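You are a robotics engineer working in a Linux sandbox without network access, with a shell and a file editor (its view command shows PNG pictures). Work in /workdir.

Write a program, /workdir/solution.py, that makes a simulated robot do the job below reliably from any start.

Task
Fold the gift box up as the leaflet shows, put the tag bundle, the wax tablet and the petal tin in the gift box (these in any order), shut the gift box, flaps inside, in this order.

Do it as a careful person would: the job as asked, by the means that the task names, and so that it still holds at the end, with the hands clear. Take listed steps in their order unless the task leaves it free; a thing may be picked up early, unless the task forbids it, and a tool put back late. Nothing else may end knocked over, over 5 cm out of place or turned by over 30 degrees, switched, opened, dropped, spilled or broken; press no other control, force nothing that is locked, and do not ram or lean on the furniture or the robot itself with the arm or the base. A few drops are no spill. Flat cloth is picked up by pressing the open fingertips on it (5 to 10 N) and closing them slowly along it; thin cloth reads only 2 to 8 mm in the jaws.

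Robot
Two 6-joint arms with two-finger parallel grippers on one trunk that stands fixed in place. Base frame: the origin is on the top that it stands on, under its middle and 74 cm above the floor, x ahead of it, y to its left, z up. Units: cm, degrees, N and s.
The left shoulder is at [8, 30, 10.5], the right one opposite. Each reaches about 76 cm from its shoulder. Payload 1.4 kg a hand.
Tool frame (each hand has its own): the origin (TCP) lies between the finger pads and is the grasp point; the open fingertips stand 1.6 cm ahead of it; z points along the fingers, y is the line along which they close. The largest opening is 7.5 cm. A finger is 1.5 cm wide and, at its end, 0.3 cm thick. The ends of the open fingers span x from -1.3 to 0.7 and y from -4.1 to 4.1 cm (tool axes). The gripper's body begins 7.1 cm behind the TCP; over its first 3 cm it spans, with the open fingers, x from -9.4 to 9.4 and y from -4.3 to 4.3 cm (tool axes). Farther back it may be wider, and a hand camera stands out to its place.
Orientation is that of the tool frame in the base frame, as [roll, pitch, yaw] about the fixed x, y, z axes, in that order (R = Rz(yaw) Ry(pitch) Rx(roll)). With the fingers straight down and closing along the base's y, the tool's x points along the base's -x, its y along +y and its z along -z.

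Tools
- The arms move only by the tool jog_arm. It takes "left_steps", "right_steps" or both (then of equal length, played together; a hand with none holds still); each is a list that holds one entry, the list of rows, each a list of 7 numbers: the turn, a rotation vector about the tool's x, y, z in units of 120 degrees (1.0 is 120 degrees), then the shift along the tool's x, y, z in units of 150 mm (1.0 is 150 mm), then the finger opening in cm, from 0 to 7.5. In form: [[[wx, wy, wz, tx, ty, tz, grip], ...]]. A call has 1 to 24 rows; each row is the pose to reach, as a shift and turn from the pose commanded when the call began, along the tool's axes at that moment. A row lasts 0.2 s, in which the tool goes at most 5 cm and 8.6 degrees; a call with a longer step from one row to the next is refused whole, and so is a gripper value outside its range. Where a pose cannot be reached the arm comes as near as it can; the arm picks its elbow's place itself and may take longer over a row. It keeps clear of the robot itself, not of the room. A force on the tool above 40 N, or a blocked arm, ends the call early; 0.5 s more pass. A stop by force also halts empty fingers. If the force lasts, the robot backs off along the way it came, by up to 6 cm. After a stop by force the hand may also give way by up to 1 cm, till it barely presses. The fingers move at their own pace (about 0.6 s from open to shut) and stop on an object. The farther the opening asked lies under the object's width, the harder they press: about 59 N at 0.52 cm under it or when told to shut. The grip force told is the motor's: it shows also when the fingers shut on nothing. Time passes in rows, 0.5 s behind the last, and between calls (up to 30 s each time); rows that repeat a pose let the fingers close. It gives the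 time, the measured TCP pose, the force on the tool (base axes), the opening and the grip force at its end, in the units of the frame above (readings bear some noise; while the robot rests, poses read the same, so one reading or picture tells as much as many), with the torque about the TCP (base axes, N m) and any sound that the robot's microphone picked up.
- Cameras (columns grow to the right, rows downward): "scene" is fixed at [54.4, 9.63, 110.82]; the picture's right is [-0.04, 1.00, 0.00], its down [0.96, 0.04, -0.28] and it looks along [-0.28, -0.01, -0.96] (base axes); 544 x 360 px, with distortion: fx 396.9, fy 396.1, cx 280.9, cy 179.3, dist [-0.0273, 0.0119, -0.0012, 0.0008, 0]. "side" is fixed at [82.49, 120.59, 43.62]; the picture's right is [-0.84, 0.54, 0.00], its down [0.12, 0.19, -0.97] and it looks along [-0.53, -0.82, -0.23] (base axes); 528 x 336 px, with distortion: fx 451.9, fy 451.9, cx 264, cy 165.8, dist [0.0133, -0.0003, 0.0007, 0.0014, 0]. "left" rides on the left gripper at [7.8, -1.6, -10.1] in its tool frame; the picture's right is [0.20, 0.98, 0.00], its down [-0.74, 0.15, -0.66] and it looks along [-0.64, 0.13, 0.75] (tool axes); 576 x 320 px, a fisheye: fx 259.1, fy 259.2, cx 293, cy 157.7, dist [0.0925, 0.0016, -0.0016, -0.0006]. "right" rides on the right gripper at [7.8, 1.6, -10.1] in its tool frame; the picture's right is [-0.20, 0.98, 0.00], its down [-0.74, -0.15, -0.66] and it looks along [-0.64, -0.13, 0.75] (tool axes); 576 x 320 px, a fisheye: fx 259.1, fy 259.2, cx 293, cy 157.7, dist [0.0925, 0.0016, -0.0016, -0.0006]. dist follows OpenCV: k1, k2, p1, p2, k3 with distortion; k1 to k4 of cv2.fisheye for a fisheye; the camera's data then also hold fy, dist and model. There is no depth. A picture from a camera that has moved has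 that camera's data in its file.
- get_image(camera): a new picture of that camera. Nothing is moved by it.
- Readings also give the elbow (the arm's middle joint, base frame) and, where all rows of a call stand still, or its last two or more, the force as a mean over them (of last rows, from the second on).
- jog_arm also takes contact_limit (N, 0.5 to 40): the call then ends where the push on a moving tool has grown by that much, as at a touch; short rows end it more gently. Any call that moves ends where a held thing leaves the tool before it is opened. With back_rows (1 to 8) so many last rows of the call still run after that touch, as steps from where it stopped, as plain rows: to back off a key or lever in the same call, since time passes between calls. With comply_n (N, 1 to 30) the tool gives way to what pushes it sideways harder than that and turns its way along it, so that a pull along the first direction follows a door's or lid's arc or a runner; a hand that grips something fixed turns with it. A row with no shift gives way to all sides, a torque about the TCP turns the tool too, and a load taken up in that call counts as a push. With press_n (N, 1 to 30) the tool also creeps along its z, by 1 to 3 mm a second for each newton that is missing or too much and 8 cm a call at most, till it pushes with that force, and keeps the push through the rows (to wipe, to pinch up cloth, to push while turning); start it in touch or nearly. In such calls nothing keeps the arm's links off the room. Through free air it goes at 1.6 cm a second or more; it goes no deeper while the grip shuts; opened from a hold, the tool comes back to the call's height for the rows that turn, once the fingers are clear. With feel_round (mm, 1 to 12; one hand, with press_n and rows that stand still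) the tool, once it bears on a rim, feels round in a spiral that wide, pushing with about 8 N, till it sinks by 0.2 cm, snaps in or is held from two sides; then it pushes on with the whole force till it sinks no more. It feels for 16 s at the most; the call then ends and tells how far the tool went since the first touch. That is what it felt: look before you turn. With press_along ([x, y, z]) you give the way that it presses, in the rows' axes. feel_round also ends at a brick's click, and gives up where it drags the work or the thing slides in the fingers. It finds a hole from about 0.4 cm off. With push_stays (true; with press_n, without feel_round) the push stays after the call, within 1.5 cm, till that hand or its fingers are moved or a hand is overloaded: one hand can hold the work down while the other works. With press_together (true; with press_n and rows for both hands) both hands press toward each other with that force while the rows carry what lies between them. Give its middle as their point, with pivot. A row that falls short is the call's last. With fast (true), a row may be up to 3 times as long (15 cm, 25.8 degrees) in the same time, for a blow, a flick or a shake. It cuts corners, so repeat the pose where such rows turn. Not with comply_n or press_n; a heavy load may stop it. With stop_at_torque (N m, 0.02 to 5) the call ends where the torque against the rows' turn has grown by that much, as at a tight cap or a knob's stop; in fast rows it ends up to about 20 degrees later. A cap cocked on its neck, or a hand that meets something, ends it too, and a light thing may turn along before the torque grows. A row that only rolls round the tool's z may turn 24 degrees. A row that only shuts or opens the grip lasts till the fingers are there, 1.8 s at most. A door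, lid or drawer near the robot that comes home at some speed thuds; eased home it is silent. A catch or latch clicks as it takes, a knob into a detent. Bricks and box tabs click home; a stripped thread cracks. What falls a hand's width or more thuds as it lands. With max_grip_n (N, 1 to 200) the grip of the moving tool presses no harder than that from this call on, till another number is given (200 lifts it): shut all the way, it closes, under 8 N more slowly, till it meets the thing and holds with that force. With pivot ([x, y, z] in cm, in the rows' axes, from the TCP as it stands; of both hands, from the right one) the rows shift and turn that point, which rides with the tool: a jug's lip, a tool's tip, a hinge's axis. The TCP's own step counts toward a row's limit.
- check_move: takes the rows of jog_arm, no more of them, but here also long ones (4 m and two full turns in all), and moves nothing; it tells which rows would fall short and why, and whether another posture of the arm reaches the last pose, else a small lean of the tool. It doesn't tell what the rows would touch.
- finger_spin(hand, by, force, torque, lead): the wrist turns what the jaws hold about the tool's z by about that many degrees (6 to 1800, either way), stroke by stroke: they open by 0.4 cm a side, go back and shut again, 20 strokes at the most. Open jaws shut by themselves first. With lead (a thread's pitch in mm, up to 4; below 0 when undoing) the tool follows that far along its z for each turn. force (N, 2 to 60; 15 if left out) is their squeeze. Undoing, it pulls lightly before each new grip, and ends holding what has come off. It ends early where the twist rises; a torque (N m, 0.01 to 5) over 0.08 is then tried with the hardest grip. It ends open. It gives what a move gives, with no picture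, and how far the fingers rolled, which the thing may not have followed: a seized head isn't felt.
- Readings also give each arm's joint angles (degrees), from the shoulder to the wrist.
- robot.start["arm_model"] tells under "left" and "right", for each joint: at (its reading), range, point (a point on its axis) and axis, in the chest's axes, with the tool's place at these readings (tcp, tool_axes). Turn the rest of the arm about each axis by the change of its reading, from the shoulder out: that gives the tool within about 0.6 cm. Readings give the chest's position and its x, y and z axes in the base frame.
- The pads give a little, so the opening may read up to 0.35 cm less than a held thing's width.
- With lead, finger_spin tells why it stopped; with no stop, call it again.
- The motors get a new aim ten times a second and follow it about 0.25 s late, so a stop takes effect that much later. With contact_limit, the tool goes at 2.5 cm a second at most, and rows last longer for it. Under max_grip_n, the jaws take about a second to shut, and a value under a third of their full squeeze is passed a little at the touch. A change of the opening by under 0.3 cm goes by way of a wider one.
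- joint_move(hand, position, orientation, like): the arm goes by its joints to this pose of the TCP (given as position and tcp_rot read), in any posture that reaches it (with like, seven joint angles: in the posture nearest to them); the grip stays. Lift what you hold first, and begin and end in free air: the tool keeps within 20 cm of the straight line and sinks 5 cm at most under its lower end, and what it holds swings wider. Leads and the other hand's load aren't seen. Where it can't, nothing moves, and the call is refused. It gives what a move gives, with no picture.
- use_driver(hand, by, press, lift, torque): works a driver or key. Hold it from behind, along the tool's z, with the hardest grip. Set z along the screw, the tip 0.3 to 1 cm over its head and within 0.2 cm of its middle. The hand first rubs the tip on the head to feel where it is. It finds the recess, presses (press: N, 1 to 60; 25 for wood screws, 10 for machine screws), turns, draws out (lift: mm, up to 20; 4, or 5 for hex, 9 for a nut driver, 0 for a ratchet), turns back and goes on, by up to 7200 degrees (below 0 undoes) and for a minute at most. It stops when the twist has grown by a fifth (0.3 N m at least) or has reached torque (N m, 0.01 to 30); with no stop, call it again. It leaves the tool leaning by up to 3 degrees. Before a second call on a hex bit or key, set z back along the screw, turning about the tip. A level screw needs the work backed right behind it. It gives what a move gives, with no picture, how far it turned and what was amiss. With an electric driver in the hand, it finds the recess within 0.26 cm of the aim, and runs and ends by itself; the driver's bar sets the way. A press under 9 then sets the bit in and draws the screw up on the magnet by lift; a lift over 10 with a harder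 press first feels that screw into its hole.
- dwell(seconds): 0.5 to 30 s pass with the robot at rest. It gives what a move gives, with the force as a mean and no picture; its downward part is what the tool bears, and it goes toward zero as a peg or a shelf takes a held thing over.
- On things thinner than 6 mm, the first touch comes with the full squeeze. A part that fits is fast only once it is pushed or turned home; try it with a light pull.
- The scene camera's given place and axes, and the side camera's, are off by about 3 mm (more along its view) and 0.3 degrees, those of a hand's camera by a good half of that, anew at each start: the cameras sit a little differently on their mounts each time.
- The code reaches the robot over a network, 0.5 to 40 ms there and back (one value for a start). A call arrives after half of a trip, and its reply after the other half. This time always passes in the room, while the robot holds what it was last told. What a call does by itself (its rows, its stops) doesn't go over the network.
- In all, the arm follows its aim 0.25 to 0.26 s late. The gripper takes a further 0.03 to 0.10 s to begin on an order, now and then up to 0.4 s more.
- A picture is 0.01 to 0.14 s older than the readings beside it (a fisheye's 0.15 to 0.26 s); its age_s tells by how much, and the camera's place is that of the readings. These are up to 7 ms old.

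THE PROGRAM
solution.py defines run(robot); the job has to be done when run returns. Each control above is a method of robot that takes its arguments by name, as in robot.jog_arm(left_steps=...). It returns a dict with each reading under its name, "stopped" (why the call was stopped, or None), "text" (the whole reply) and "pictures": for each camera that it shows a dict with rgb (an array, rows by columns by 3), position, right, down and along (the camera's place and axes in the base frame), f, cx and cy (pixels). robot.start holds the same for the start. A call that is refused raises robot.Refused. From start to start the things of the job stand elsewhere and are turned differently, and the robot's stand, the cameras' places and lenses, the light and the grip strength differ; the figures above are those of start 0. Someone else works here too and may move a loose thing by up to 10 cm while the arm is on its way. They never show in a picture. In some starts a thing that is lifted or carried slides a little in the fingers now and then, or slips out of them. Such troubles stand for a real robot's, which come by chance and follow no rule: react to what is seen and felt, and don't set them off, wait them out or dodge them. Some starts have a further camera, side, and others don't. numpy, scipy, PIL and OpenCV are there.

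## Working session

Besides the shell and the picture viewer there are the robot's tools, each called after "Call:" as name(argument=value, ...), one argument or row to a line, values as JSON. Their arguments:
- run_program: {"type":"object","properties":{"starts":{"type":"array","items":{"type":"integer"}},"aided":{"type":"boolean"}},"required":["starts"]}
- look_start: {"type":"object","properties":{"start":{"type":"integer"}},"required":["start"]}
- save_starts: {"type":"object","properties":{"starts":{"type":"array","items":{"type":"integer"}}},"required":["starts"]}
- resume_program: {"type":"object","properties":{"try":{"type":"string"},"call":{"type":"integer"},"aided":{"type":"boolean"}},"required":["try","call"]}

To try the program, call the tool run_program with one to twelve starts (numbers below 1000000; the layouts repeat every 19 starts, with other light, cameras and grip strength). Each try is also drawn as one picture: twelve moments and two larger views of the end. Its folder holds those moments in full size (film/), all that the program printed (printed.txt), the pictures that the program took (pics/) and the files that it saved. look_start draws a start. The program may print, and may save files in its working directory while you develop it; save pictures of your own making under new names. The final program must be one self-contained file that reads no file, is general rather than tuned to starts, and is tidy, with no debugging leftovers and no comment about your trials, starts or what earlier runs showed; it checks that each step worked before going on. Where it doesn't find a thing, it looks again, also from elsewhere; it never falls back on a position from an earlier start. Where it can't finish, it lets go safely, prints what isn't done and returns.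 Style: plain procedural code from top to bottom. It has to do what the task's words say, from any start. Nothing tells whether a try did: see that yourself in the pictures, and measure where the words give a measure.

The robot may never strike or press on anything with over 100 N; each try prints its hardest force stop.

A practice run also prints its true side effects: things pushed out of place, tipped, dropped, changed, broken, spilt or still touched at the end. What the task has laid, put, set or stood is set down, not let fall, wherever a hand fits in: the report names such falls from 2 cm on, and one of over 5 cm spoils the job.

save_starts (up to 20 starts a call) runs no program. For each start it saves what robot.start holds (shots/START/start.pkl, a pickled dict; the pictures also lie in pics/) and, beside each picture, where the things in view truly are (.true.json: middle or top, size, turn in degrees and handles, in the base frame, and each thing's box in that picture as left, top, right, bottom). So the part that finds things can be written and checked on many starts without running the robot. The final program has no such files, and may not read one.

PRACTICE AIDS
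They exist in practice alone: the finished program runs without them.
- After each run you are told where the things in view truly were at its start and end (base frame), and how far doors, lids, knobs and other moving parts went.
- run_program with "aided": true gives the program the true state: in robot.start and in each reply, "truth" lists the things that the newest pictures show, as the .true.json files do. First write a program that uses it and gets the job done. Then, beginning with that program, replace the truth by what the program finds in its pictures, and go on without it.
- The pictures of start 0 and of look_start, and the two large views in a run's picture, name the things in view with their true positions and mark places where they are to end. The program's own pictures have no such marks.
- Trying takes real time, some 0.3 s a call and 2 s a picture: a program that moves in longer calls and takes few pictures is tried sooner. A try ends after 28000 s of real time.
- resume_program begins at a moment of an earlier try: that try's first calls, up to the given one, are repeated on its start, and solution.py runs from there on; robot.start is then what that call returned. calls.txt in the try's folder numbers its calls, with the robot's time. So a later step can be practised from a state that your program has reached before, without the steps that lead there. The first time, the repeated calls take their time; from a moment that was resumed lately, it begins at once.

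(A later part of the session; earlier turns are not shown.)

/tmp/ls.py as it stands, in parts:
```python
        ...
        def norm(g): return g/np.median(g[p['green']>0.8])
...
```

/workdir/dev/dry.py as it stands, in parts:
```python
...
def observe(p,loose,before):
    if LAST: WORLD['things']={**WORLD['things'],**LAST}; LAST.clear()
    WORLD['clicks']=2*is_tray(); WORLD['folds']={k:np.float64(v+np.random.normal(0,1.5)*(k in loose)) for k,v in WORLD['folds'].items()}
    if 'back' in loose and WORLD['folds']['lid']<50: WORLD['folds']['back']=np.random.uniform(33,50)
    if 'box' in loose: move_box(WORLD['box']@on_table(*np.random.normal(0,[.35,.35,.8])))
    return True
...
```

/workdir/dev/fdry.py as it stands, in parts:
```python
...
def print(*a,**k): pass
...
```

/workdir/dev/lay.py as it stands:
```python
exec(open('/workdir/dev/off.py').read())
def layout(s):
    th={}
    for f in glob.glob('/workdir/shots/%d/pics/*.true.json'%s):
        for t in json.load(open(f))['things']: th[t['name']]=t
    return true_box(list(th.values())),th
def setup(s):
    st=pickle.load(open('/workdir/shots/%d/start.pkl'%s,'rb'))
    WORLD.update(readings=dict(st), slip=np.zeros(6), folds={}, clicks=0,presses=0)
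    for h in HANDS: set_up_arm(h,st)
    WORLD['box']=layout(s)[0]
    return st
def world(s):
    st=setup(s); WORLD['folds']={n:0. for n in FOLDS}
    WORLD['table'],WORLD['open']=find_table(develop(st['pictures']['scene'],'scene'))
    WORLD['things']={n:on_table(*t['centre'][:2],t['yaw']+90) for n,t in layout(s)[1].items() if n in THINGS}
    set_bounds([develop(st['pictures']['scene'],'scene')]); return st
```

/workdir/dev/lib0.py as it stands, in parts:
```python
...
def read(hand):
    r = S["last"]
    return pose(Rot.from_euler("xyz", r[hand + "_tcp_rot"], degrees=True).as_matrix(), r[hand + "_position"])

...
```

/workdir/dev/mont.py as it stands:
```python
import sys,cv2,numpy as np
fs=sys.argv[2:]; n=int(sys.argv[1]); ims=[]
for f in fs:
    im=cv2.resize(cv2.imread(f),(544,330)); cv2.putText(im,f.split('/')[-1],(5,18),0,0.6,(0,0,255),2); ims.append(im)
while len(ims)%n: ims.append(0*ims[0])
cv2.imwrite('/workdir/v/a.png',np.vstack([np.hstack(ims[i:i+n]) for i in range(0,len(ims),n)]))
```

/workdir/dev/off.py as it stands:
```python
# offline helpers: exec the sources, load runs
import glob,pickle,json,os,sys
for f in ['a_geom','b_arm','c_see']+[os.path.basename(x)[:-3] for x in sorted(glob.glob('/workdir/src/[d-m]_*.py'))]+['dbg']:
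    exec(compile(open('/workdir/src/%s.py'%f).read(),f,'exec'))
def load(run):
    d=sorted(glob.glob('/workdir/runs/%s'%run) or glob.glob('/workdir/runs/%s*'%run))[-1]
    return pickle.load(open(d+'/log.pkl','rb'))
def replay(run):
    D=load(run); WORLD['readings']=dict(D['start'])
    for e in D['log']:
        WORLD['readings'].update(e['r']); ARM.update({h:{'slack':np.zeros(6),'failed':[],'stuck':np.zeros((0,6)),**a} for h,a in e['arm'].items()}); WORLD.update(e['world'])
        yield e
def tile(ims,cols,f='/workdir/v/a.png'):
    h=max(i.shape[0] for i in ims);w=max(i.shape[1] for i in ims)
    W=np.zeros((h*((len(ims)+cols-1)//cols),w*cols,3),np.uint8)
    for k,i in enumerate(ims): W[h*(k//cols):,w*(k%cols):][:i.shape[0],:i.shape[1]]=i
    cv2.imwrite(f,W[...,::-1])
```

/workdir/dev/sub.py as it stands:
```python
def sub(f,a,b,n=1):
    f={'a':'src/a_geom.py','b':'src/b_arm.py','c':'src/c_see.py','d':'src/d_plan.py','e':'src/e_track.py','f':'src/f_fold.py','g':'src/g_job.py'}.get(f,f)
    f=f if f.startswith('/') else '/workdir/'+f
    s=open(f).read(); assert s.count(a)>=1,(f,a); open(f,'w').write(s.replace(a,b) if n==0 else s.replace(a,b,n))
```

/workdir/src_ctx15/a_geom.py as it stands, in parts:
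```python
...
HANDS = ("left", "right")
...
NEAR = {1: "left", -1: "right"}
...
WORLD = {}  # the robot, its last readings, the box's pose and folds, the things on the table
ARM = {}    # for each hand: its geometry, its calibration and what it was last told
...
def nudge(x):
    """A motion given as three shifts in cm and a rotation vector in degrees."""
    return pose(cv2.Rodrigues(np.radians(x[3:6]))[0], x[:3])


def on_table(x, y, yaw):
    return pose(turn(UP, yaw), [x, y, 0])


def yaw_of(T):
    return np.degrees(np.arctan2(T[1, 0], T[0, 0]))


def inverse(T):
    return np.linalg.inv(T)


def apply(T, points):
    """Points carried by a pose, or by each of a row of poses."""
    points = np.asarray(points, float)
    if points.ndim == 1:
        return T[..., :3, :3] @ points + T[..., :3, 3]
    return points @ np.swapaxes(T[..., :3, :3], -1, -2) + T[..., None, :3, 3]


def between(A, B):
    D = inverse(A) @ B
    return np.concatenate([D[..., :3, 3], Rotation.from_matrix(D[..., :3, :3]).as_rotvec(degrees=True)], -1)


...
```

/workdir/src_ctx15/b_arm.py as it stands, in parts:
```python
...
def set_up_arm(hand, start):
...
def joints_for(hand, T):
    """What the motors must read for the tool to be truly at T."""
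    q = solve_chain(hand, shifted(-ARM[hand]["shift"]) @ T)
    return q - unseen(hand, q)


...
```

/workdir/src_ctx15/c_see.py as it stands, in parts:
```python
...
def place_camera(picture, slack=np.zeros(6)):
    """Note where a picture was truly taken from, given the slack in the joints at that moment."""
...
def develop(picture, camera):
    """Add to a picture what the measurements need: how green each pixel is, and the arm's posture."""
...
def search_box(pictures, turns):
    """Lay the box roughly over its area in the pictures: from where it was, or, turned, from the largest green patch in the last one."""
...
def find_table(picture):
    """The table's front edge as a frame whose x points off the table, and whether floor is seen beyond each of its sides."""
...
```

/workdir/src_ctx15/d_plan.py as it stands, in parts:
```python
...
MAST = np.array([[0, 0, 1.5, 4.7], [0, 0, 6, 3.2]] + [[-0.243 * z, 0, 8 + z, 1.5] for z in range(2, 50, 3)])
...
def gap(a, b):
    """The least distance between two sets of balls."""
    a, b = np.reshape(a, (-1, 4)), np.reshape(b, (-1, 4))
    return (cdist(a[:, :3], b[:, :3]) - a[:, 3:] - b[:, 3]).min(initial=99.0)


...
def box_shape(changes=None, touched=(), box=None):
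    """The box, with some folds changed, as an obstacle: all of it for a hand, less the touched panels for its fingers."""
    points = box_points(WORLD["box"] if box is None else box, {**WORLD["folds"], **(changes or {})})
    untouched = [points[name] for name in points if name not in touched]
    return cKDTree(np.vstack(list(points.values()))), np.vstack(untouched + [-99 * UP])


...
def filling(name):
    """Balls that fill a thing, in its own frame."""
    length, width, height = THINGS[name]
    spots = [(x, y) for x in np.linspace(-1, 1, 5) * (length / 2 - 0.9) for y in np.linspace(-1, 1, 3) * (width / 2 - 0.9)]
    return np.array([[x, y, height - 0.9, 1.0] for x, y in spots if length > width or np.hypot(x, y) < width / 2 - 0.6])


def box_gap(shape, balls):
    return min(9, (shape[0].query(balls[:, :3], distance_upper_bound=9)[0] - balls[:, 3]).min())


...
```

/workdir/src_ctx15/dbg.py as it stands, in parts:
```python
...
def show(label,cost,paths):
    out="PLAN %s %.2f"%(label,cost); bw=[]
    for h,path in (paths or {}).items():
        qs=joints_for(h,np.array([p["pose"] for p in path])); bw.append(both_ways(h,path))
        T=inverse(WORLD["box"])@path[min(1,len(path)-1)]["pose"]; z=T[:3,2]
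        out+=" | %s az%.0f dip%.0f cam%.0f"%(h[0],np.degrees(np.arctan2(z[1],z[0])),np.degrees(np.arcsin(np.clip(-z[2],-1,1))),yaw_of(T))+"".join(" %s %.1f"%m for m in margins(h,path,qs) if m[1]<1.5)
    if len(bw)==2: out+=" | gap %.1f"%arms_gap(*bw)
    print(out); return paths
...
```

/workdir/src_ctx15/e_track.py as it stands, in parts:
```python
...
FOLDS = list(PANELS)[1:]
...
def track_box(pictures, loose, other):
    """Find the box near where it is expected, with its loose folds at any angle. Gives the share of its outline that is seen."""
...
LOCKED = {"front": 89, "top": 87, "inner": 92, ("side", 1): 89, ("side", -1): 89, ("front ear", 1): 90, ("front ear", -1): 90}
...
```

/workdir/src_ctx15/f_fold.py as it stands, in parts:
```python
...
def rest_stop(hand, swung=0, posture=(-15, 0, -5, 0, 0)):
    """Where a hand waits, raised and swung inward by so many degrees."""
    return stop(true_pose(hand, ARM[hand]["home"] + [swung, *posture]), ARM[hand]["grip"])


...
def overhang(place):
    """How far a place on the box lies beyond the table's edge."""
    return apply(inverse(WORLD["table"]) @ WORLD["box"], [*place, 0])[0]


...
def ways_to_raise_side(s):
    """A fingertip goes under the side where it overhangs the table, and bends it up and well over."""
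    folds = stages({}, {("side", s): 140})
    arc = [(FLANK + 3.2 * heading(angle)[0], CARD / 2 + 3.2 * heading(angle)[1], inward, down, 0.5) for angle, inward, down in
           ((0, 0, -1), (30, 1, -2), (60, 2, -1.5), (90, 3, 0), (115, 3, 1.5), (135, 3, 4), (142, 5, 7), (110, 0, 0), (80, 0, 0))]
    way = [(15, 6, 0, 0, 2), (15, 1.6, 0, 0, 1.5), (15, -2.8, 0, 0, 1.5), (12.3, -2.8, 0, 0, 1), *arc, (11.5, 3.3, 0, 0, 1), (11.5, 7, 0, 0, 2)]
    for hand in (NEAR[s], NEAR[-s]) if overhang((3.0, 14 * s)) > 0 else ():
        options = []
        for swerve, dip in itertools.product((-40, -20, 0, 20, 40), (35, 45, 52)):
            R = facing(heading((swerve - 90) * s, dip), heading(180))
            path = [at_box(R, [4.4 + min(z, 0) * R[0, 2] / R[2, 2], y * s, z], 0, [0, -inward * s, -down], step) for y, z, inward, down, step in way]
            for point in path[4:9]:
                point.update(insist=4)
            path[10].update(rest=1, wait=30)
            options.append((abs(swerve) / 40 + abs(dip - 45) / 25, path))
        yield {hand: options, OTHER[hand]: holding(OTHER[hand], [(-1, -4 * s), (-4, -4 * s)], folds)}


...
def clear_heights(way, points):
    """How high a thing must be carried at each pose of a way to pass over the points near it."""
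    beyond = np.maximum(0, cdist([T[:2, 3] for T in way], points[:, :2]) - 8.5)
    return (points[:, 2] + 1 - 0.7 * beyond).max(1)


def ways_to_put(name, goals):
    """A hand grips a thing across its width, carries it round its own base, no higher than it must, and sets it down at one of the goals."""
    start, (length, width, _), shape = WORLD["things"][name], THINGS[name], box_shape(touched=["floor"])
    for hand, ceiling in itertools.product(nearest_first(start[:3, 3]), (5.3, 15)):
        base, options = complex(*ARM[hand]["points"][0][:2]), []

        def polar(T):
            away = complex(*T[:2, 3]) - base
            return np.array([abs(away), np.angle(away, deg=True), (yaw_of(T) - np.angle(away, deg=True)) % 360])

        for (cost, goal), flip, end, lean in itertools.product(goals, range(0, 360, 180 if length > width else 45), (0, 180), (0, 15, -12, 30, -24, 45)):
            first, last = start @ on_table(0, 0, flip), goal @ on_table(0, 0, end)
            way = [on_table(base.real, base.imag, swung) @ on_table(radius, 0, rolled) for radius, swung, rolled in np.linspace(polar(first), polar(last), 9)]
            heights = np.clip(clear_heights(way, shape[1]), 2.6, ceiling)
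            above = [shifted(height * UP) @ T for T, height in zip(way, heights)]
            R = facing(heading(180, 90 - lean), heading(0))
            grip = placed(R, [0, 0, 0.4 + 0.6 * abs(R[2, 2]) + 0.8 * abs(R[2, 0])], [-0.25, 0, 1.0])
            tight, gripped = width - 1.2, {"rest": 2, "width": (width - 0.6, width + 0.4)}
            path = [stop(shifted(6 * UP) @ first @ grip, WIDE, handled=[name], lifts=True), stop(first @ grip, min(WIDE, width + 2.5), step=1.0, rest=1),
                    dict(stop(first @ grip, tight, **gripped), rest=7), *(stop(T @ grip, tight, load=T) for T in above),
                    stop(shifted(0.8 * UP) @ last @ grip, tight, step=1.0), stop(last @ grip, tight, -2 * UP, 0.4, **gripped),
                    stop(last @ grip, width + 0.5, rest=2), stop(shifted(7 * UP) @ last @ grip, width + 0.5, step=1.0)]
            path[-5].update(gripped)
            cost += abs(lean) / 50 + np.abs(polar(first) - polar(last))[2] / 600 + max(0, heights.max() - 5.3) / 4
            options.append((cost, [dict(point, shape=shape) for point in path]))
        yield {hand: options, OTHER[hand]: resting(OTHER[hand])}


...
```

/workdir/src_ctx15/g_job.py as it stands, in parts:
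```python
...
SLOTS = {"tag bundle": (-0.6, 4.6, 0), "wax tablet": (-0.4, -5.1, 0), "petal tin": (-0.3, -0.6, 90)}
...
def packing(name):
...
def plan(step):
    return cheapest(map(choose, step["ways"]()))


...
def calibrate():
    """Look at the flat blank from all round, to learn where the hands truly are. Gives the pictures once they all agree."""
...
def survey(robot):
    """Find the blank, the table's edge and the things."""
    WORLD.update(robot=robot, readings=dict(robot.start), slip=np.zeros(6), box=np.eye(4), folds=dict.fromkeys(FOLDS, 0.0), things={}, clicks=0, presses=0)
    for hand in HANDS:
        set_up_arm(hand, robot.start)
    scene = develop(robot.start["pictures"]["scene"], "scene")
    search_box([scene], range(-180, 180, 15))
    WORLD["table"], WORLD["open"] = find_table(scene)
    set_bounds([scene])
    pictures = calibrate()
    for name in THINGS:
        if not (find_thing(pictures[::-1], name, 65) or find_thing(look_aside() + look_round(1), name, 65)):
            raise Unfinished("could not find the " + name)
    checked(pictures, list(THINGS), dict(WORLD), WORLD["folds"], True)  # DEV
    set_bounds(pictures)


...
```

View /workdir/v/a.png

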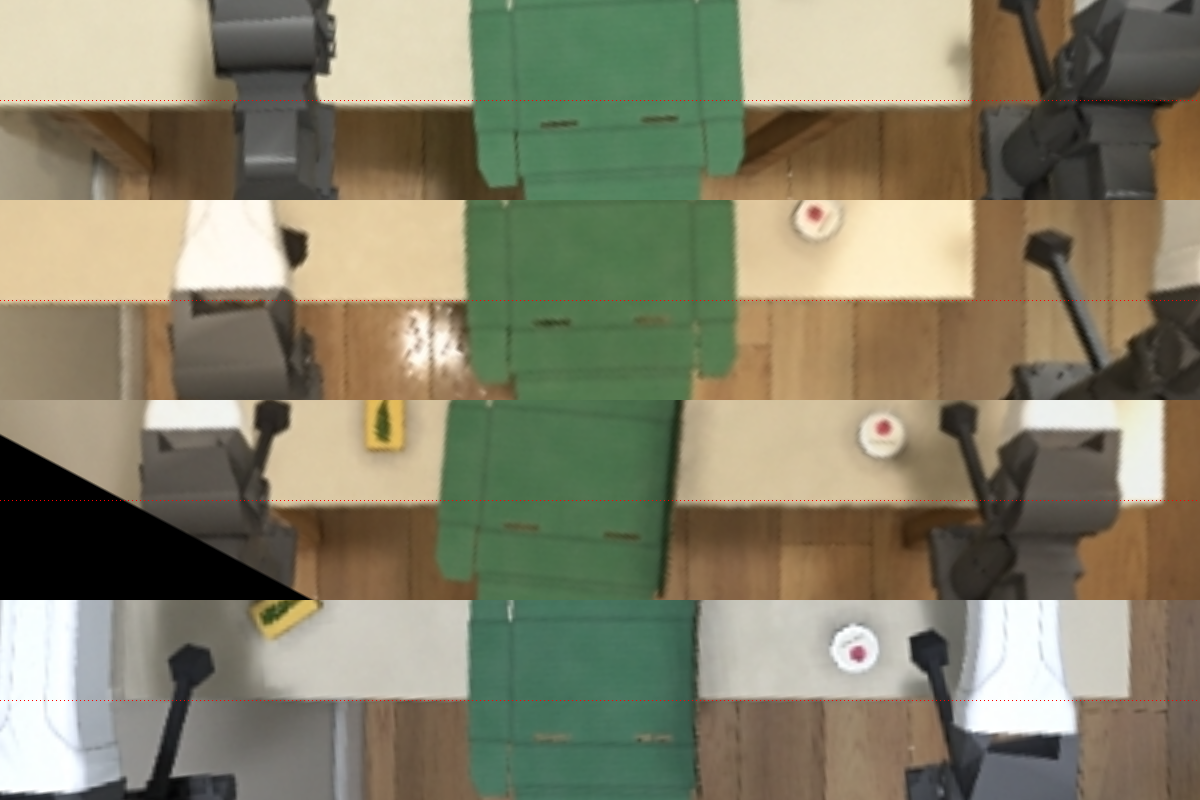

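```bash
cd /workdir; grep -n '"table"\|"slip"' src/[a-m]_*.py | cut -c1-190; grep -n -A32 "^def fit_calibration" src/*.py | cut -d- -f3-; grep -n -A22 "^def develop" src/*.py | cut -d- -f3-;  grep -n -A12 "^def place_camera\|^def settle" src/*.py | cut -d- -f3-
```

```text
src/c_see.py:111:        picture["pose"] = given_camera(picture) @ nudge(WORLD["slip"])
src/c_see.py:369:        light, clear = (from_above(picture, image, WORLD["table"], xs, ys) for image in (np.log(picture["smooth"].sum(2) + 24), picture["clear"]))
src/d_plan.py:114:    ahead, aside, height = np.moveaxis(apply(inverse(WORLD["table"]), balls[..., :3]), -1, 0)
src/d_plan.py:115:    yield "table", (np.maximum(ahead, height) - balls[..., 3])[:, 4:HAND].min() / 0.7
src/e_track.py:99:    allowed = np.abs((places - WORLD["table"][:2, 3]) @ WORLD["table"][:2, 0] + 21) < 25
src/f_fold.py:49:    return apply(inverse(WORLD["table"]) @ WORLD["box"], [*place, 0])[0]
src/g_job.py:93:    ahead, aside, _ = apply(inverse(WORLD["table"]), balls[:, :3]).T
src/g_job.py:105:    place, aside, (_, right, left) = spot[:2, 3], (inverse(WORLD["table"]) @ spot)[1, 3], WORLD["bounds"]
src/g_job.py:113:    known = apply(inverse(WORLD["table"]), [0 * UP, *(T[:3, 3] for T in WORLD["things"].values()), *(ARM[hand]["points"][0] for hand in HANDS)])
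src/g_job.py:117:        (ahead, aside, _), clearance = apply(inverse(WORLD["table"]), spot[:3, 3]), cdist(taken, footprint(name, spot)).min()
src/g_job.py:126:    middle = apply(inverse(WORLD["table"]), [20, 0, 0])[1]
src/g_job.py:127:    return [WORLD["table"] @ shifted([-2, middle + aside, 0]) for aside in (0, 1.5, -1.5, 4, -4, 7, -7, 11, -11)]
src/g_job.py:138:        beyond = apply(inverse(WORLD["table"]) @ box, GRIDS["floor"])[:, 0].max()
src/g_job.py:404:    WORLD["table"], WORLD["open"] = find_table(scene)
src/c_see.py:318:def fit_calibration(pictures):
    """Find both arms' errors, the scene camera's slip and the blank's pose from pictures of the flat blank."""
    def adopt(x):
        set_errors("left", x[:15])
        set_errors("right", x[15:30])
        WORLD.update(slip=x[30:36], box=on_table(*x[36:]))

    place = np.r_[WORLD["box"][:2, 3], yaw_of(WORLD["box"])]
    rough = [rough_wrist_offsets(hand, [p for p in pictures if p["camera"] == hand]) for hand in HANDS]
    spread = np.r_[ERROR_SPREAD, ERROR_SPREAD, 0.3, 0.3, 0.6, [0.3] * 3, 3, 3, 5]
    fit_outline(pictures, adopt, np.r_[rough[0], rough[1], np.zeros(6), place], np.r_[DROOP, DROOP, np.zeros(6), place], spread, 0.3, (24, 16, 12, 8, 5, 4))


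def from_above(picture, image, frame, xs, ys):
    """An image of the picture, resampled on a grid of a frame's x-y plane."""
    x, y = np.meshgrid(xs, ys)
    return sample(image, project(picture, apply(frame, np.stack([x, y, 0 * x], -1))))


def find_table(picture):
    """The table's front edge as a frame whose x points off the table, and whether floor is seen beyond each of its sides."""
    grid = np.arange(-80, 80.01, 0.25)
    colour = from_above(picture, picture["smooth"], np.eye(4), grid, grid)
    card = from_above(picture, picture["green"], np.eye(4), grid, grid) > 0.2
    tint = (colour[..., 0] - colour[..., 2]) / (colour[..., 0] + colour[..., 2] + 10)
    around = (cv2.dilate(np.uint8(card), np.ones((41, 41))) > 0) & ~card
    usable = cv2.erode(~card * from_above(picture, picture["clear"], np.eye(4), grid, grid), np.ones((3, 3)))
    unlike = np.clip((tint - np.median(tint[around])) / 0.16, 0, 1)
    maps = np.float32(np.dstack([usable * unlike, usable * (1 - unlike)]))

    def turned(yaw):
        return cv2.warpAffine(maps, cv2.getRotationMatrix2D((len(grid) // 2,) * 2, float(yaw), 1), maps.shape[:2])

src/c_see.py:137:def develop(picture, camera):
    """Add to a picture what the measurements need: how green each pixel is, and the arm's posture."""
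    smooth = cv2.GaussianBlur(picture["rgb"].astype(np.float32), (0, 0), 0.7)
    excess = np.maximum(smooth[..., 1] - smooth[..., 0], 0)
    green = excess / (smooth[..., 1] + smooth[..., 0] + 12)
    green /= np.median(green[green > 0.12]) if (green > 0.12).any() else 1.0
    picture = dict(picture, camera=camera, smooth=smooth, green=np.minimum(green, 1),
                   cues=np.dstack([np.minimum(green, 1) / 0.7, np.log(excess + 3) / 0.4]))
    if camera in HANDS:
        tool = given_camera(picture) @ inverse(ARM[camera]["mount"])
        picture["joints"] = solve_chain(camera, tool) - PLAY * ARM[camera]["lead"] / FRICTION
    place_camera(picture)
    picture["clear"] = not_robot(picture)
    picture["card"] = cv2.resize((2 * picture["green"] - 1) * picture["clear"], None, fx=0.5, fy=0.5, interpolation=cv2.INTER_AREA)
    return picture


def not_robot(picture):
    """1 on the pixels that the robot does not hide."""
    name, camera, mask = picture["camera"], picture["pose"], np.ones(picture["green"].shape, np.float32)
    balls = np.vstack([MAST] + [arm_balls(hand, read_joints(hand), ARM[hand]["grip"]) for hand in HANDS if hand != name])
    circle = turn(UP, np.arange(0, 360, 30))[:, :, 0]
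    for *centre, radius in balls:
src/c_see.py:105:def place_camera(picture, slack=np.zeros(6)):
    """Note where a picture was truly taken from, given the slack in the joints at that moment."""
    name, picture["slack"] = picture["camera"], slack
    if name in HANDS:
        picture["pose"] = true_pose(name, picture["joints"] + slack - ARM[name]["slack"]) @ ARM[name]["mount"] @ nudge(ARM[name]["errors"][9:])
    else:
        picture["pose"] = given_camera(picture) @ nudge(WORLD["slip"])


def project(picture, points):
    c = (np.asarray(points, float) - picture["pose"][:3, 3]) @ picture["pose"][:3, :3]
    k = picture.get("dist", np.zeros(5))
    if picture.get("model") == "fisheye":
```

```bash
cd /workdir; sed -n 60,200p src/d_plan.py
```

```text
def self_gap(hand, q, grip):
    """The least gap between an arm and the rest of the robot."""
    balls = arm_balls(hand, np.atleast_2d(q), grip, False)
    balls[..., 3] += SHYNESS
    own = np.linalg.norm(balls[:, :HAND, None, :3] - balls[:, None, HAND:HAND + 10, :3], axis=3)
    return min(gap(balls, MAST), gap(balls[:, :HAND], plates()), (own - balls[:, :HAND, None, 3] - balls[:, None, HAND:HAND + 10, 3]).min())


def box_points(box, folds):
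    """Points all over the card, panel by panel."""
    poses = panel_poses(folds)
    return {name: apply(box @ poses[name], GRIDS[name]) for name in PANELS}


def box_shape(changes=None, touched=(), box=None):
    """The box, with some folds changed, as an obstacle: all of it for a hand, less the touched panels for its fingers."""
    points = box_points(WORLD["box"] if box is None else box, {**WORLD["folds"], **(changes or {})})
    untouched = [points[name] for name in points if name not in touched]
    return cKDTree(np.vstack(list(points.values()))), np.vstack(untouched + [-99 * UP])


def swept(folds, touched=()):
    """The shape that the box sweeps on its way through folds."""
    shapes = [box_shape(each, touched) for each in folds]
    return cKDTree(np.unique(np.vstack([tree.data for tree, _ in shapes]), axis=0)), np.unique(np.vstack([rest for _, rest in shapes]), axis=0)


def finger_gap(T, grip, points):
    x, y, z = apply(inverse(T), points).T
    y = np.abs(y) - grip / 2
    thickness = np.minimum(0.76 - 0.29 * z, 2.2)
    slope = 0.75 * (z - np.interp(x, [-9.4, -6, -4, -2, -0.7, 0.7], [-5, -3.9, -2.4, 0, 1.6, 3.4]))
    return np.max([-y, y - thickness, x - 0.6, -9.4 - x, z - 1.6, -7.1 - z, slope], axis=0).min()


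def filling(name):
    """Balls that fill a thing, in its own frame."""
    length, width, height = THINGS[name]
    spots = [(x, y) for x in np.linspace(-1, 1, 5) * (length / 2 - 0.9) for y in np.linspace(-1, 1, 3) * (width / 2 - 0.9)]
    return np.array([[x, y, height - 0.9, 1.0] for x, y in spots if length > width or np.hypot(x, y) < width / 2 - 0.6])


def box_gap(shape, balls):
    return min(9, (shape[0].query(balls[:, :3], distance_upper_bound=9)[0] - balls[:, 3]).min())


def margins(hand, path, qs):
    """How much room a path leaves to each kind of obstacle, in units of what is just comfortable; the quick checks come first."""
    grip, handled = np.array([point["grip"] for point in path]), path[0].get("handled", [])
    yield "joints", min(room(hand, qs).min() - 2, 100 - np.abs(np.diff(qs, axis=0)).max(initial=0)) / 8
    yield "stuck", cdist(qs * SWEEP, ARM[hand]["stuck"] * SWEEP).min(initial=99) / 6 - 1
    balls = arm_balls(hand, qs, grip)
    ahead, aside, height = np.moveaxis(apply(inverse(WORLD["table"]), balls[..., :3]), -1, 0)
    yield "table", (np.maximum(ahead, height) - balls[..., 3])[:, 4:HAND].min() / 0.7
    behind, right, left = WORLD["bounds"]
    yield "walls", (np.min([ahead + height / 2 - behind, ahead + TABLE_DEPTH, aside - right, left - aside], axis=0) - balls[..., 3]).min()
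    told = qs + lag_for(hand, qs, [point["push"] for point in path])
    yield "lag", min(room(hand, told).min() / 2, 1 + (MOST_LAG - np.abs((told - qs)[:, 1:4].sum(1)).max()) / 2)
    yield "itself", (self_gap(hand, told, np.maximum(grip, np.r_[0, grip[:-1]])) - 1.3) / 1.5
    others = np.vstack([plates()[2::5], *(carried(T, filling(name)) for name, T in WORLD["things"].items() if name not in handled)])
    yield "things", gap(balls[:, :HAND], others) / 0.8
    shaped = [(point, own[len(FINGER) * 2:]) for point, own in zip(path, balls) if "shape" in point]
    yield "palm", min([box_gap(point["shape"], own) for point, own in shaped] + [9])
    yield "fingers", min([finger_gap(point["pose"], point["grip"], point["shape"][1]) for point, _ in shaped] + [9]) / 0.4
    loads = [(point["shape"], carried(point["load"], filling(handled[0]))) for point in path if "load" in point]
    yield "load", min([min(box_gap(shape, load), gap(load, [*MAST, *others]) / 4) for shape, load in loads] + [9]) / 0.3


def strain(margin):
    return np.exp(-max(margin, -3)) + (np.exp(-10 * margin) if margin > 0 else IMPOSSIBLE + 2)


def path_joints(hand, path):
    return joints_for(hand, np.array([point["pose"] for point in path]))


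def is_near(T, point):
    D = T - point["pose"]
    return np.linalg.norm(D[:3, 3]) < 2.5 and np.linalg.norm(D[:3, :3]) < 0.25


def shortlist(hand, options, count):
    """The best few of the possible (cost, path) options, with what they cost once their lack of room is counted.
    One like a try that has failed counts as dearer."""
    best, failed = [], [WORLD["box"] @ T for T in ARM[hand]["failed"]]
    options = [(cost + sum(0.5 for T in failed if len(path) > 1 and is_near(T, path[0])), path) for cost, path in options]
    for cost, path in sorted(options, key=lambda option: option[0]):
        limit = best[-1][0] if len(best) == count else IMPOSSIBLE
        if cost > limit:
            break
        for _, margin in margins(hand, path, path_joints(hand, path)):
            cost += strain(margin)
            if cost > limit:
                break
        else:
            best = sorted(best + [(cost, path)], key=lambda option: option[0])[:count]
    return best


def both_ways(hand, path):
    """An arm's balls at each stop of a path: where they truly are, and where the motors are told to be."""
    qs, grip = path_joints(hand, path), np.array([point["grip"] for point in path])
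    return np.array([arm_balls(hand, qs, grip), arm_balls(hand, qs + lag_for(hand, qs, [point["push"] for point in path]), grip, False)])


def arms_gap(first, second):
    """The least gap between two arms; paths of the same length are run side by side."""
    if first.shape == second.shape:
        return min(gap(a, b) for a, b in zip(np.concatenate(first), np.concatenate(second)))
    return min(gap(a, b) for a, b in zip(first, second))


def choose(options):
    """The pair of paths, one of each hand's options, that leaves most room, and its cost."""
    lists, best = [], (np.inf, None)
    for hand, count in zip(options, (24, 150)):
        lists.append([(cost, path, both_ways(hand, path)) for cost, path in shortlist(hand, options[hand], count)])
        if not lists[-1]:
            return best
    for first, second in sorted(itertools.product(*lists), key=lambda pair: pair[0][0] + pair[1][0]):
        if first[0] + second[0] > best[0] - 0.1:
            break
        cost = first[0] + second[0] + strain((arms_gap(first[2], second[2]) - 1) / 2)
        if cost < best[0]:
            best = (cost, dict(zip(options, (first[1], second[1]))))
    return best


def cheapest(plans):
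    """The first easy one of the (cost, plan) pairs, or else the best."""
    best = (np.inf, None)
    for count, plan in enumerate(plans):
        best = min(best, plan, key=lambda option: option[0])
        if best[0] < min(EASY + 0.15 * count, IMPOSSIBLE):
            break
    return best


def detours(first, last, is_free):
```

```bash
cd /workdir; export OMP_NUM_THREADS=1; cat > dev/e118.py <<'E'
exec(open('/workdir/dev/lay.py').read())
def pic(f,cam):
    d=json.load(open(f[:-3]+'json')); d['rgb']=cv2.imread(f)[...,::-1].copy(); return develop(d,cam)
world(118)
F={n:0. for n in FOLDS}; F.update(LOCKED); F.update({'back':35,'flap':72,('wing',1):86,('wing',-1):86,('back ear',1):84,('back ear',-1):84}); WORLD['folds']=F
for h in HANDS: ARM[h]['aim']=joints_for(h,rest_stop(h)['pose'])
WORLD['box']=on_table(23,9,90)
for n in ('521','507'):
    p=pic('runs/078_start118/pics/%s_scene.png'%n,'scene'); search_box([p],range(-60,61,15)); print(track_box([p],[],F), WORLD['box'][:2,3],yaw_of(WORLD['box']))
WORLD['things']['wax tablet']=WORLD['box']@on_table(*SLOTS['wax tablet']); WORLD['things']['petal tin']=on_table(22.4,29,0)
cost,paths=plan(packing('tag bundle')); show('put',cost,paths)
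sh=box_shape(); print('top',sh[1][:,2].max())
path=paths['right']
for a in path:
    if 'load' in a: print(a['load'][:3,3],a['pose'][:3,3],joints_for('right',a['pose']))
L=[a['load'] for a in path if 'load' in a]
for A,B in zip(L,L[1:]):
    print([round(sh[0].query(apply(A@nudge(between(A,B)*t),filling('tag bundle')[:,:3]*[1.2,1.2,0]))[0].min(),1) for t in np.linspace(0,1,8)][:-1])
E
python3 dev/e118.py | sed 's/np.float64//g'
```

```text
0.82363021327525 [16.63 15.52] 58.98012744916572
0.9476458522786079 [22.23  9.49] 90.23489428104925
PLAN put 2.42 | r az83 dip90 cam-97 joints 0.3 itself 1.1 fingers 1.0 load 1.4 | l az-92 dip70 cam90 joints 1.4 | gap 6.1
top 12.802395150987953
[ 15.3 -48.8   2.6] [ 15.55 -48.83   4.6 ] [-74.2  -15.22 136.33  59.41  90.   112.79]
[ 22.11 -47.01   2.6 ] [ 22.33 -46.89   4.6 ] [-56.71  -6.69 129.59  57.54  90.    95.63]
[ 28.54 -42.72   2.6 ] [ 28.65 -42.49   4.6 ] [-38.49   1.37 121.91  57.07  90.    79.19]
[ 33.67 -36.04   2.6 ] [ 33.64 -35.79   4.6 ] [-19.81   8.96 113.5   57.8   90.    63.22]
[ 36.67 -27.41   5.3 ] [ 36.5  -27.23   7.3 ] [ -0.87  14.71 100.    65.42  90.    47.5 ]
[ 36.82 -17.58   5.3 ] [ 36.57 -17.52   7.3 ] [18.18 21.67 90.62 67.75 90.   31.9 ]
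[33.69 -7.51  5.3 ] [33.46 -7.6   7.3 ] [37.22 28.32 80.9  70.74 90.   16.29]
[27.2   1.69  5.3 ] [27.06  1.48  7.3 ] [56.16 34.72 70.87 74.29 90.    0.57]
[17.63  8.87  5.3 ] [17.63  8.62  7.3 ] [ 74.9   40.98  60.49  78.36  90.01 -15.34]
[(37.7), (37.8), (37.5), (36.9), (36.4), (35.9), (35.4)]
[(34.9), (34.1), (33.4), (32.6), (31.9), (31.2), (30.6)]
[(30.0), (29.0), (28.1), (27.3), (26.5), (25.7), (24.9)]
[(24.1), (22.7), (21.4), (20.1), (18.9), (17.6), (16.5)]
[(15.3), (14.1), (12.8), (11.6), (10.5), (9.4), (8.4)]
[(7.5), (6.4), (5.5), (4.8), (4.0), (3.4), (2.6)]
[(1.7), (1.1), (0.2), (0.1), (0.1), (0.1), (0.1)]
[(0.8), (1.1), (2.0), (2.6), (2.4), (1.9), (1.7)]
```

```bash
cd /workdir; export OMP_NUM_THREADS=1 OPENBLAS_NUM_THREADS=1; python3 - <<'E'
exec(open('/workdir/dev/sub.py').read())
sub('g','''    pictures = calibrate()
''','''    pictures = calibrate()
    WORLD["table"] = pictures[-1]["pose"] @ inverse(scene["pose"]) @ WORLD["table"]
''')
sub('g','''    WORLD["table"] = pictures[-1]["pose"] @ inverse(scene["pose"]) @ WORLD["table"]
''','''    place_camera(scene)
    WORLD["table"] = find_table(scene)[0]
''')
sub('f','''    return (points[:, 2] + 1 - 0.7 * beyond).max(1)''','''    return (1.12 * points[:, 2] + 0.5 - 0.7 * beyond).max(1)''')
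sub('f','''            way = [on_table(base.real, base.imag, swung) @ on_table(radius, 0, rolled) for radius, swung, rolled in np.linspace(polar(first), polar(last), 9)]
''','''            way = [on_table(base.real, base.imag, swung) @ on_table(radius, 0, rolled)
                   for radius, swung, rolled in np.linspace(polar(first), polar(last), 6 + int(np.linalg.norm((goal - start)[:2, 3]) / 3.5))]
''')
sub('d','''    yield "load", min([min(box_gap(shape, load), gap(load, [*MAST, *others]) / 4) for shape, load in loads] + [9]) / 0.3
''','''    yield "load", min([min(box_gap(shape, load), gap(load, [*MAST, *others]) / 4) for shape, load in loads] + [9]) / 0.3
    yield "lid", min([box_gap(shape, load + [0, 0, 3, 1]) for shape, load in loads[1:] if "lifts" in path[0]] + [9]) / 0.7
''')
sub('f','''    for hand in (NEAR[s], NEAR[-s]) if overhang((3.0, 14 * s)) > 0 else ():
        options = []''','''    edge = -overhang((0, 14 * s))
    for hand in (NEAR[s], NEAR[-s]) if edge < 3 else ():
        x, options = max(4.4, edge + 2), []''')
sub('f','[4.4 + min(z, 0) * R[0, 2] / R[2, 2], y * s, z]','[x + min(z, 0) * R[0, 2] / R[2, 2], y * s, z]')
E
python3 dev/e118.py | sed 's/np.float64//g' | cut -c1-150 | head -30
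cat > dev/tab2.py <<'E'
exec(open('/workdir/dev/lay.py').read())
for d in sorted(glob.glob('runs/07[4-6]_*'),key=lambda d:int(d.split('start')[1])%19):
    if not os.path.exists(d+'/log.pkl'): continue
    D=pickle.load(open(d+'/log.pkl','rb'))
    if D['log'][0]['n']!=1 or len(D['log'])<70: continue
    WORLD.update(readings=dict(D['start']),slip=np.zeros(6))
    for h in HANDS: set_up_arm(h,D['start'])
    p=develop(D['start']['pictures']['scene'],'scene')
    e=[e for e in D['log'] if e['world']['things']][0]; WORLD.update(e['world']); T0=WORLD['table']; place_camera(p); T=find_table(p)[0]
    print(int(d.split('start')[1])%19,d[5:],'old %.1f %.1f new %.1f %.1f'%(T0[0,3],yaw_of(T0),T[0,3],yaw_of(T)),'box',WORLD['box'][:2,3],'rel %.2f'%(T[0,3]-WORLD['box'][0,3]),'cam %.0f'%p['position'][0],flush=True)
E
timeout 200 python3 dev/tab2.py; python3 dev/mont.py 3 $(ls runs/078_start110/pics/*.png | tail -13 | head -6)
```

```text
0.82363021327525 [16.63 15.52] 58.98012744916572
0.9476458522786079 [22.23  9.49] 90.23489428104925
PLAN put 4.03 | r az-97 dip75 cam83 joints 1.3 palm 1.3 fingers 1.0 | l az-92 dip70 cam90 joints 1.4 | gap 9.7
top 12.802395150987953
[ 15.3 -48.8   2.6] [ 14.8  -48.74   4.69] [-64.93 -14.15 134.1   52.36  77.32 -57.04]
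[ 17.88 -48.41   2.6 ] [ 17.38 -48.39   4.69] [-58.33 -12.1  132.57  51.37  77.6  -55.04]
[ 20.49 -47.66   2.6 ] [ 19.99 -47.68   4.69] [-51.73 -10.08 130.99  50.48  77.9  -53.04]
[ 23.07 -46.55   2.6 ] [ 22.57 -46.61   4.69] [-45.13  -8.09 129.36  49.69  78.22 -51.06]
[ 25.58 -45.07   2.6 ] [ 25.09 -45.17   4.69] [-38.54  -6.12 127.67  48.98  78.54 -49.09]
[ 27.97 -43.23   2.6 ] [ 27.48 -43.37   4.69] [-31.95  -4.18 125.93  48.37  78.88 -47.12]
[ 30.18 -41.04   2.6 ] [ 29.71 -41.22   4.69] [-25.37  -2.26 124.14  47.85  79.23 -45.16]
[ 32.16 -38.51   2.6 ] [ 31.71 -38.72   4.69] [-18.79  -0.35 122.29  47.41  79.59 -43.21]
[ 33.87 -35.67   2.6 ] [ 33.44 -35.92   4.69] [-12.21   1.53 120.39  47.05  79.97 -41.27]
[ 35.27 -32.54   3.36] [ 34.85 -32.83   5.44] [ -5.64   2.91 117.15  48.55  80.35 -39.34]
[ 36.3  -29.18   5.42] [ 35.91 -29.49   7.51] [  0.94   3.72 111.44  53.08  80.75 -37.41]
[ 36.93 -25.61   7.59] [ 36.57 -25.95   9.68] [  7.51   4.89 105.16  57.84  81.15 -35.49]
[ 37.13 -21.88   9.85] [ 36.8  -22.26  11.94] [ 14.08   6.49  98.24  62.85  81.57 -33.57]
[ 36.88 -18.06  12.17] [ 36.58 -18.46  14.26] [ 20.64   8.59  90.56  68.12  81.99 -31.66]
[ 36.15 -14.2   14.49] [ 35.88 -14.62  16.58] [ 27.21  11.27  82.09  73.65  82.42 -29.76]
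[ 34.93 -10.35  14.84] [ 34.7  -10.79  16.93] [ 33.77  13.48  78.57  74.7   82.86 -27.86]
[33.22 -6.58 14.84] [33.02 -7.04 16.93] [ 40.33  15.58  75.9   75.02  83.31 -25.97]
[31.01 -2.95 14.84] [30.86 -3.43 16.93] [ 46.89  17.73  73.07  75.46  83.76 -24.08]
[28.33  0.47 14.6 ] [28.21 -0.02 16.69] [ 53.45  19.81  70.8   75.42  84.22 -22.19]
[25.18  3.62 12.39] [25.11  3.13 14.47] [ 60.01  20.99  74.27  70.55  84.68 -20.31]
[21.61  6.44 10.4 ] [21.57  5.94 12.49] [ 66.57  22.64  76.48  66.49  85.16 -18.44]
[17.63  8.87  8.69] [17.63  8.37 10.78] [ 73.12  24.61  77.56  63.26  85.63 -16.57]
[(37.7), (37.7), (37.7), (37.7), (37.6), (37.6), (37.6)]
[(37.6), (37.5), (37.5), (37.4), (37.3), (37.2), (37.1)]
[(36.9), (36.7), (36.5), (36.3), (36.1), (35.9), (35.7)]
[(35.5), (35.3), (35.1), (34.8), (34.6), (34.3), (34.1)]
0 076_start95 old 35.5 0.2 new 36.0 0.1 box [18.27  0.59] rel 17.75 cam 57
1 076_start96 old 30.8 0.0 new 31.4 0.1 box [17.72 -9.65] rel 13.64 cam 49
2 076_start97 old 31.3 0.0 new 31.3 -0.0 box [16.9  13.32] rel 14.40 cam 40
3 076_start98 old 21.9 45.0 new 22.1 44.9 box [22.1   4.64] rel 0.04 cam 31
4 076_start99 old 31.5 1.8 new 31.7 2.2 box [ 21.23 -14.96] rel 10.50 cam 30
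5 076_start100 old 31.0 0.5 new 31.5 0.5 box [18.86  7.74] rel 12.61 cam 33
6 076_start101 old 30.5 -0.0 new 31.0 -0.1 box [18.45 -9.12] rel 12.58 cam 41
7 076_start102 old 31.5 -0.0 new 31.5 0.2 box [20.2  -8.29] rel 11.30 cam 28
8 076_start103 old 30.9 -0.0 new 31.4 0.0 box [13.71 -2.18] rel 17.68 cam 47
9 076_start104 old 31.6 -0.0 new 31.4 -0.1 box [21.71 11.62] rel 9.65 cam 38
12 076_start107 old 22.7 45.0 new 21.9 45.2 box [24.23  2.76] rel -2.30 cam 33
14 076_start109 old 30.2 0.0 new 31.2 -0.0 box [19.88 -7.83] rel 11.35 cam 43
```

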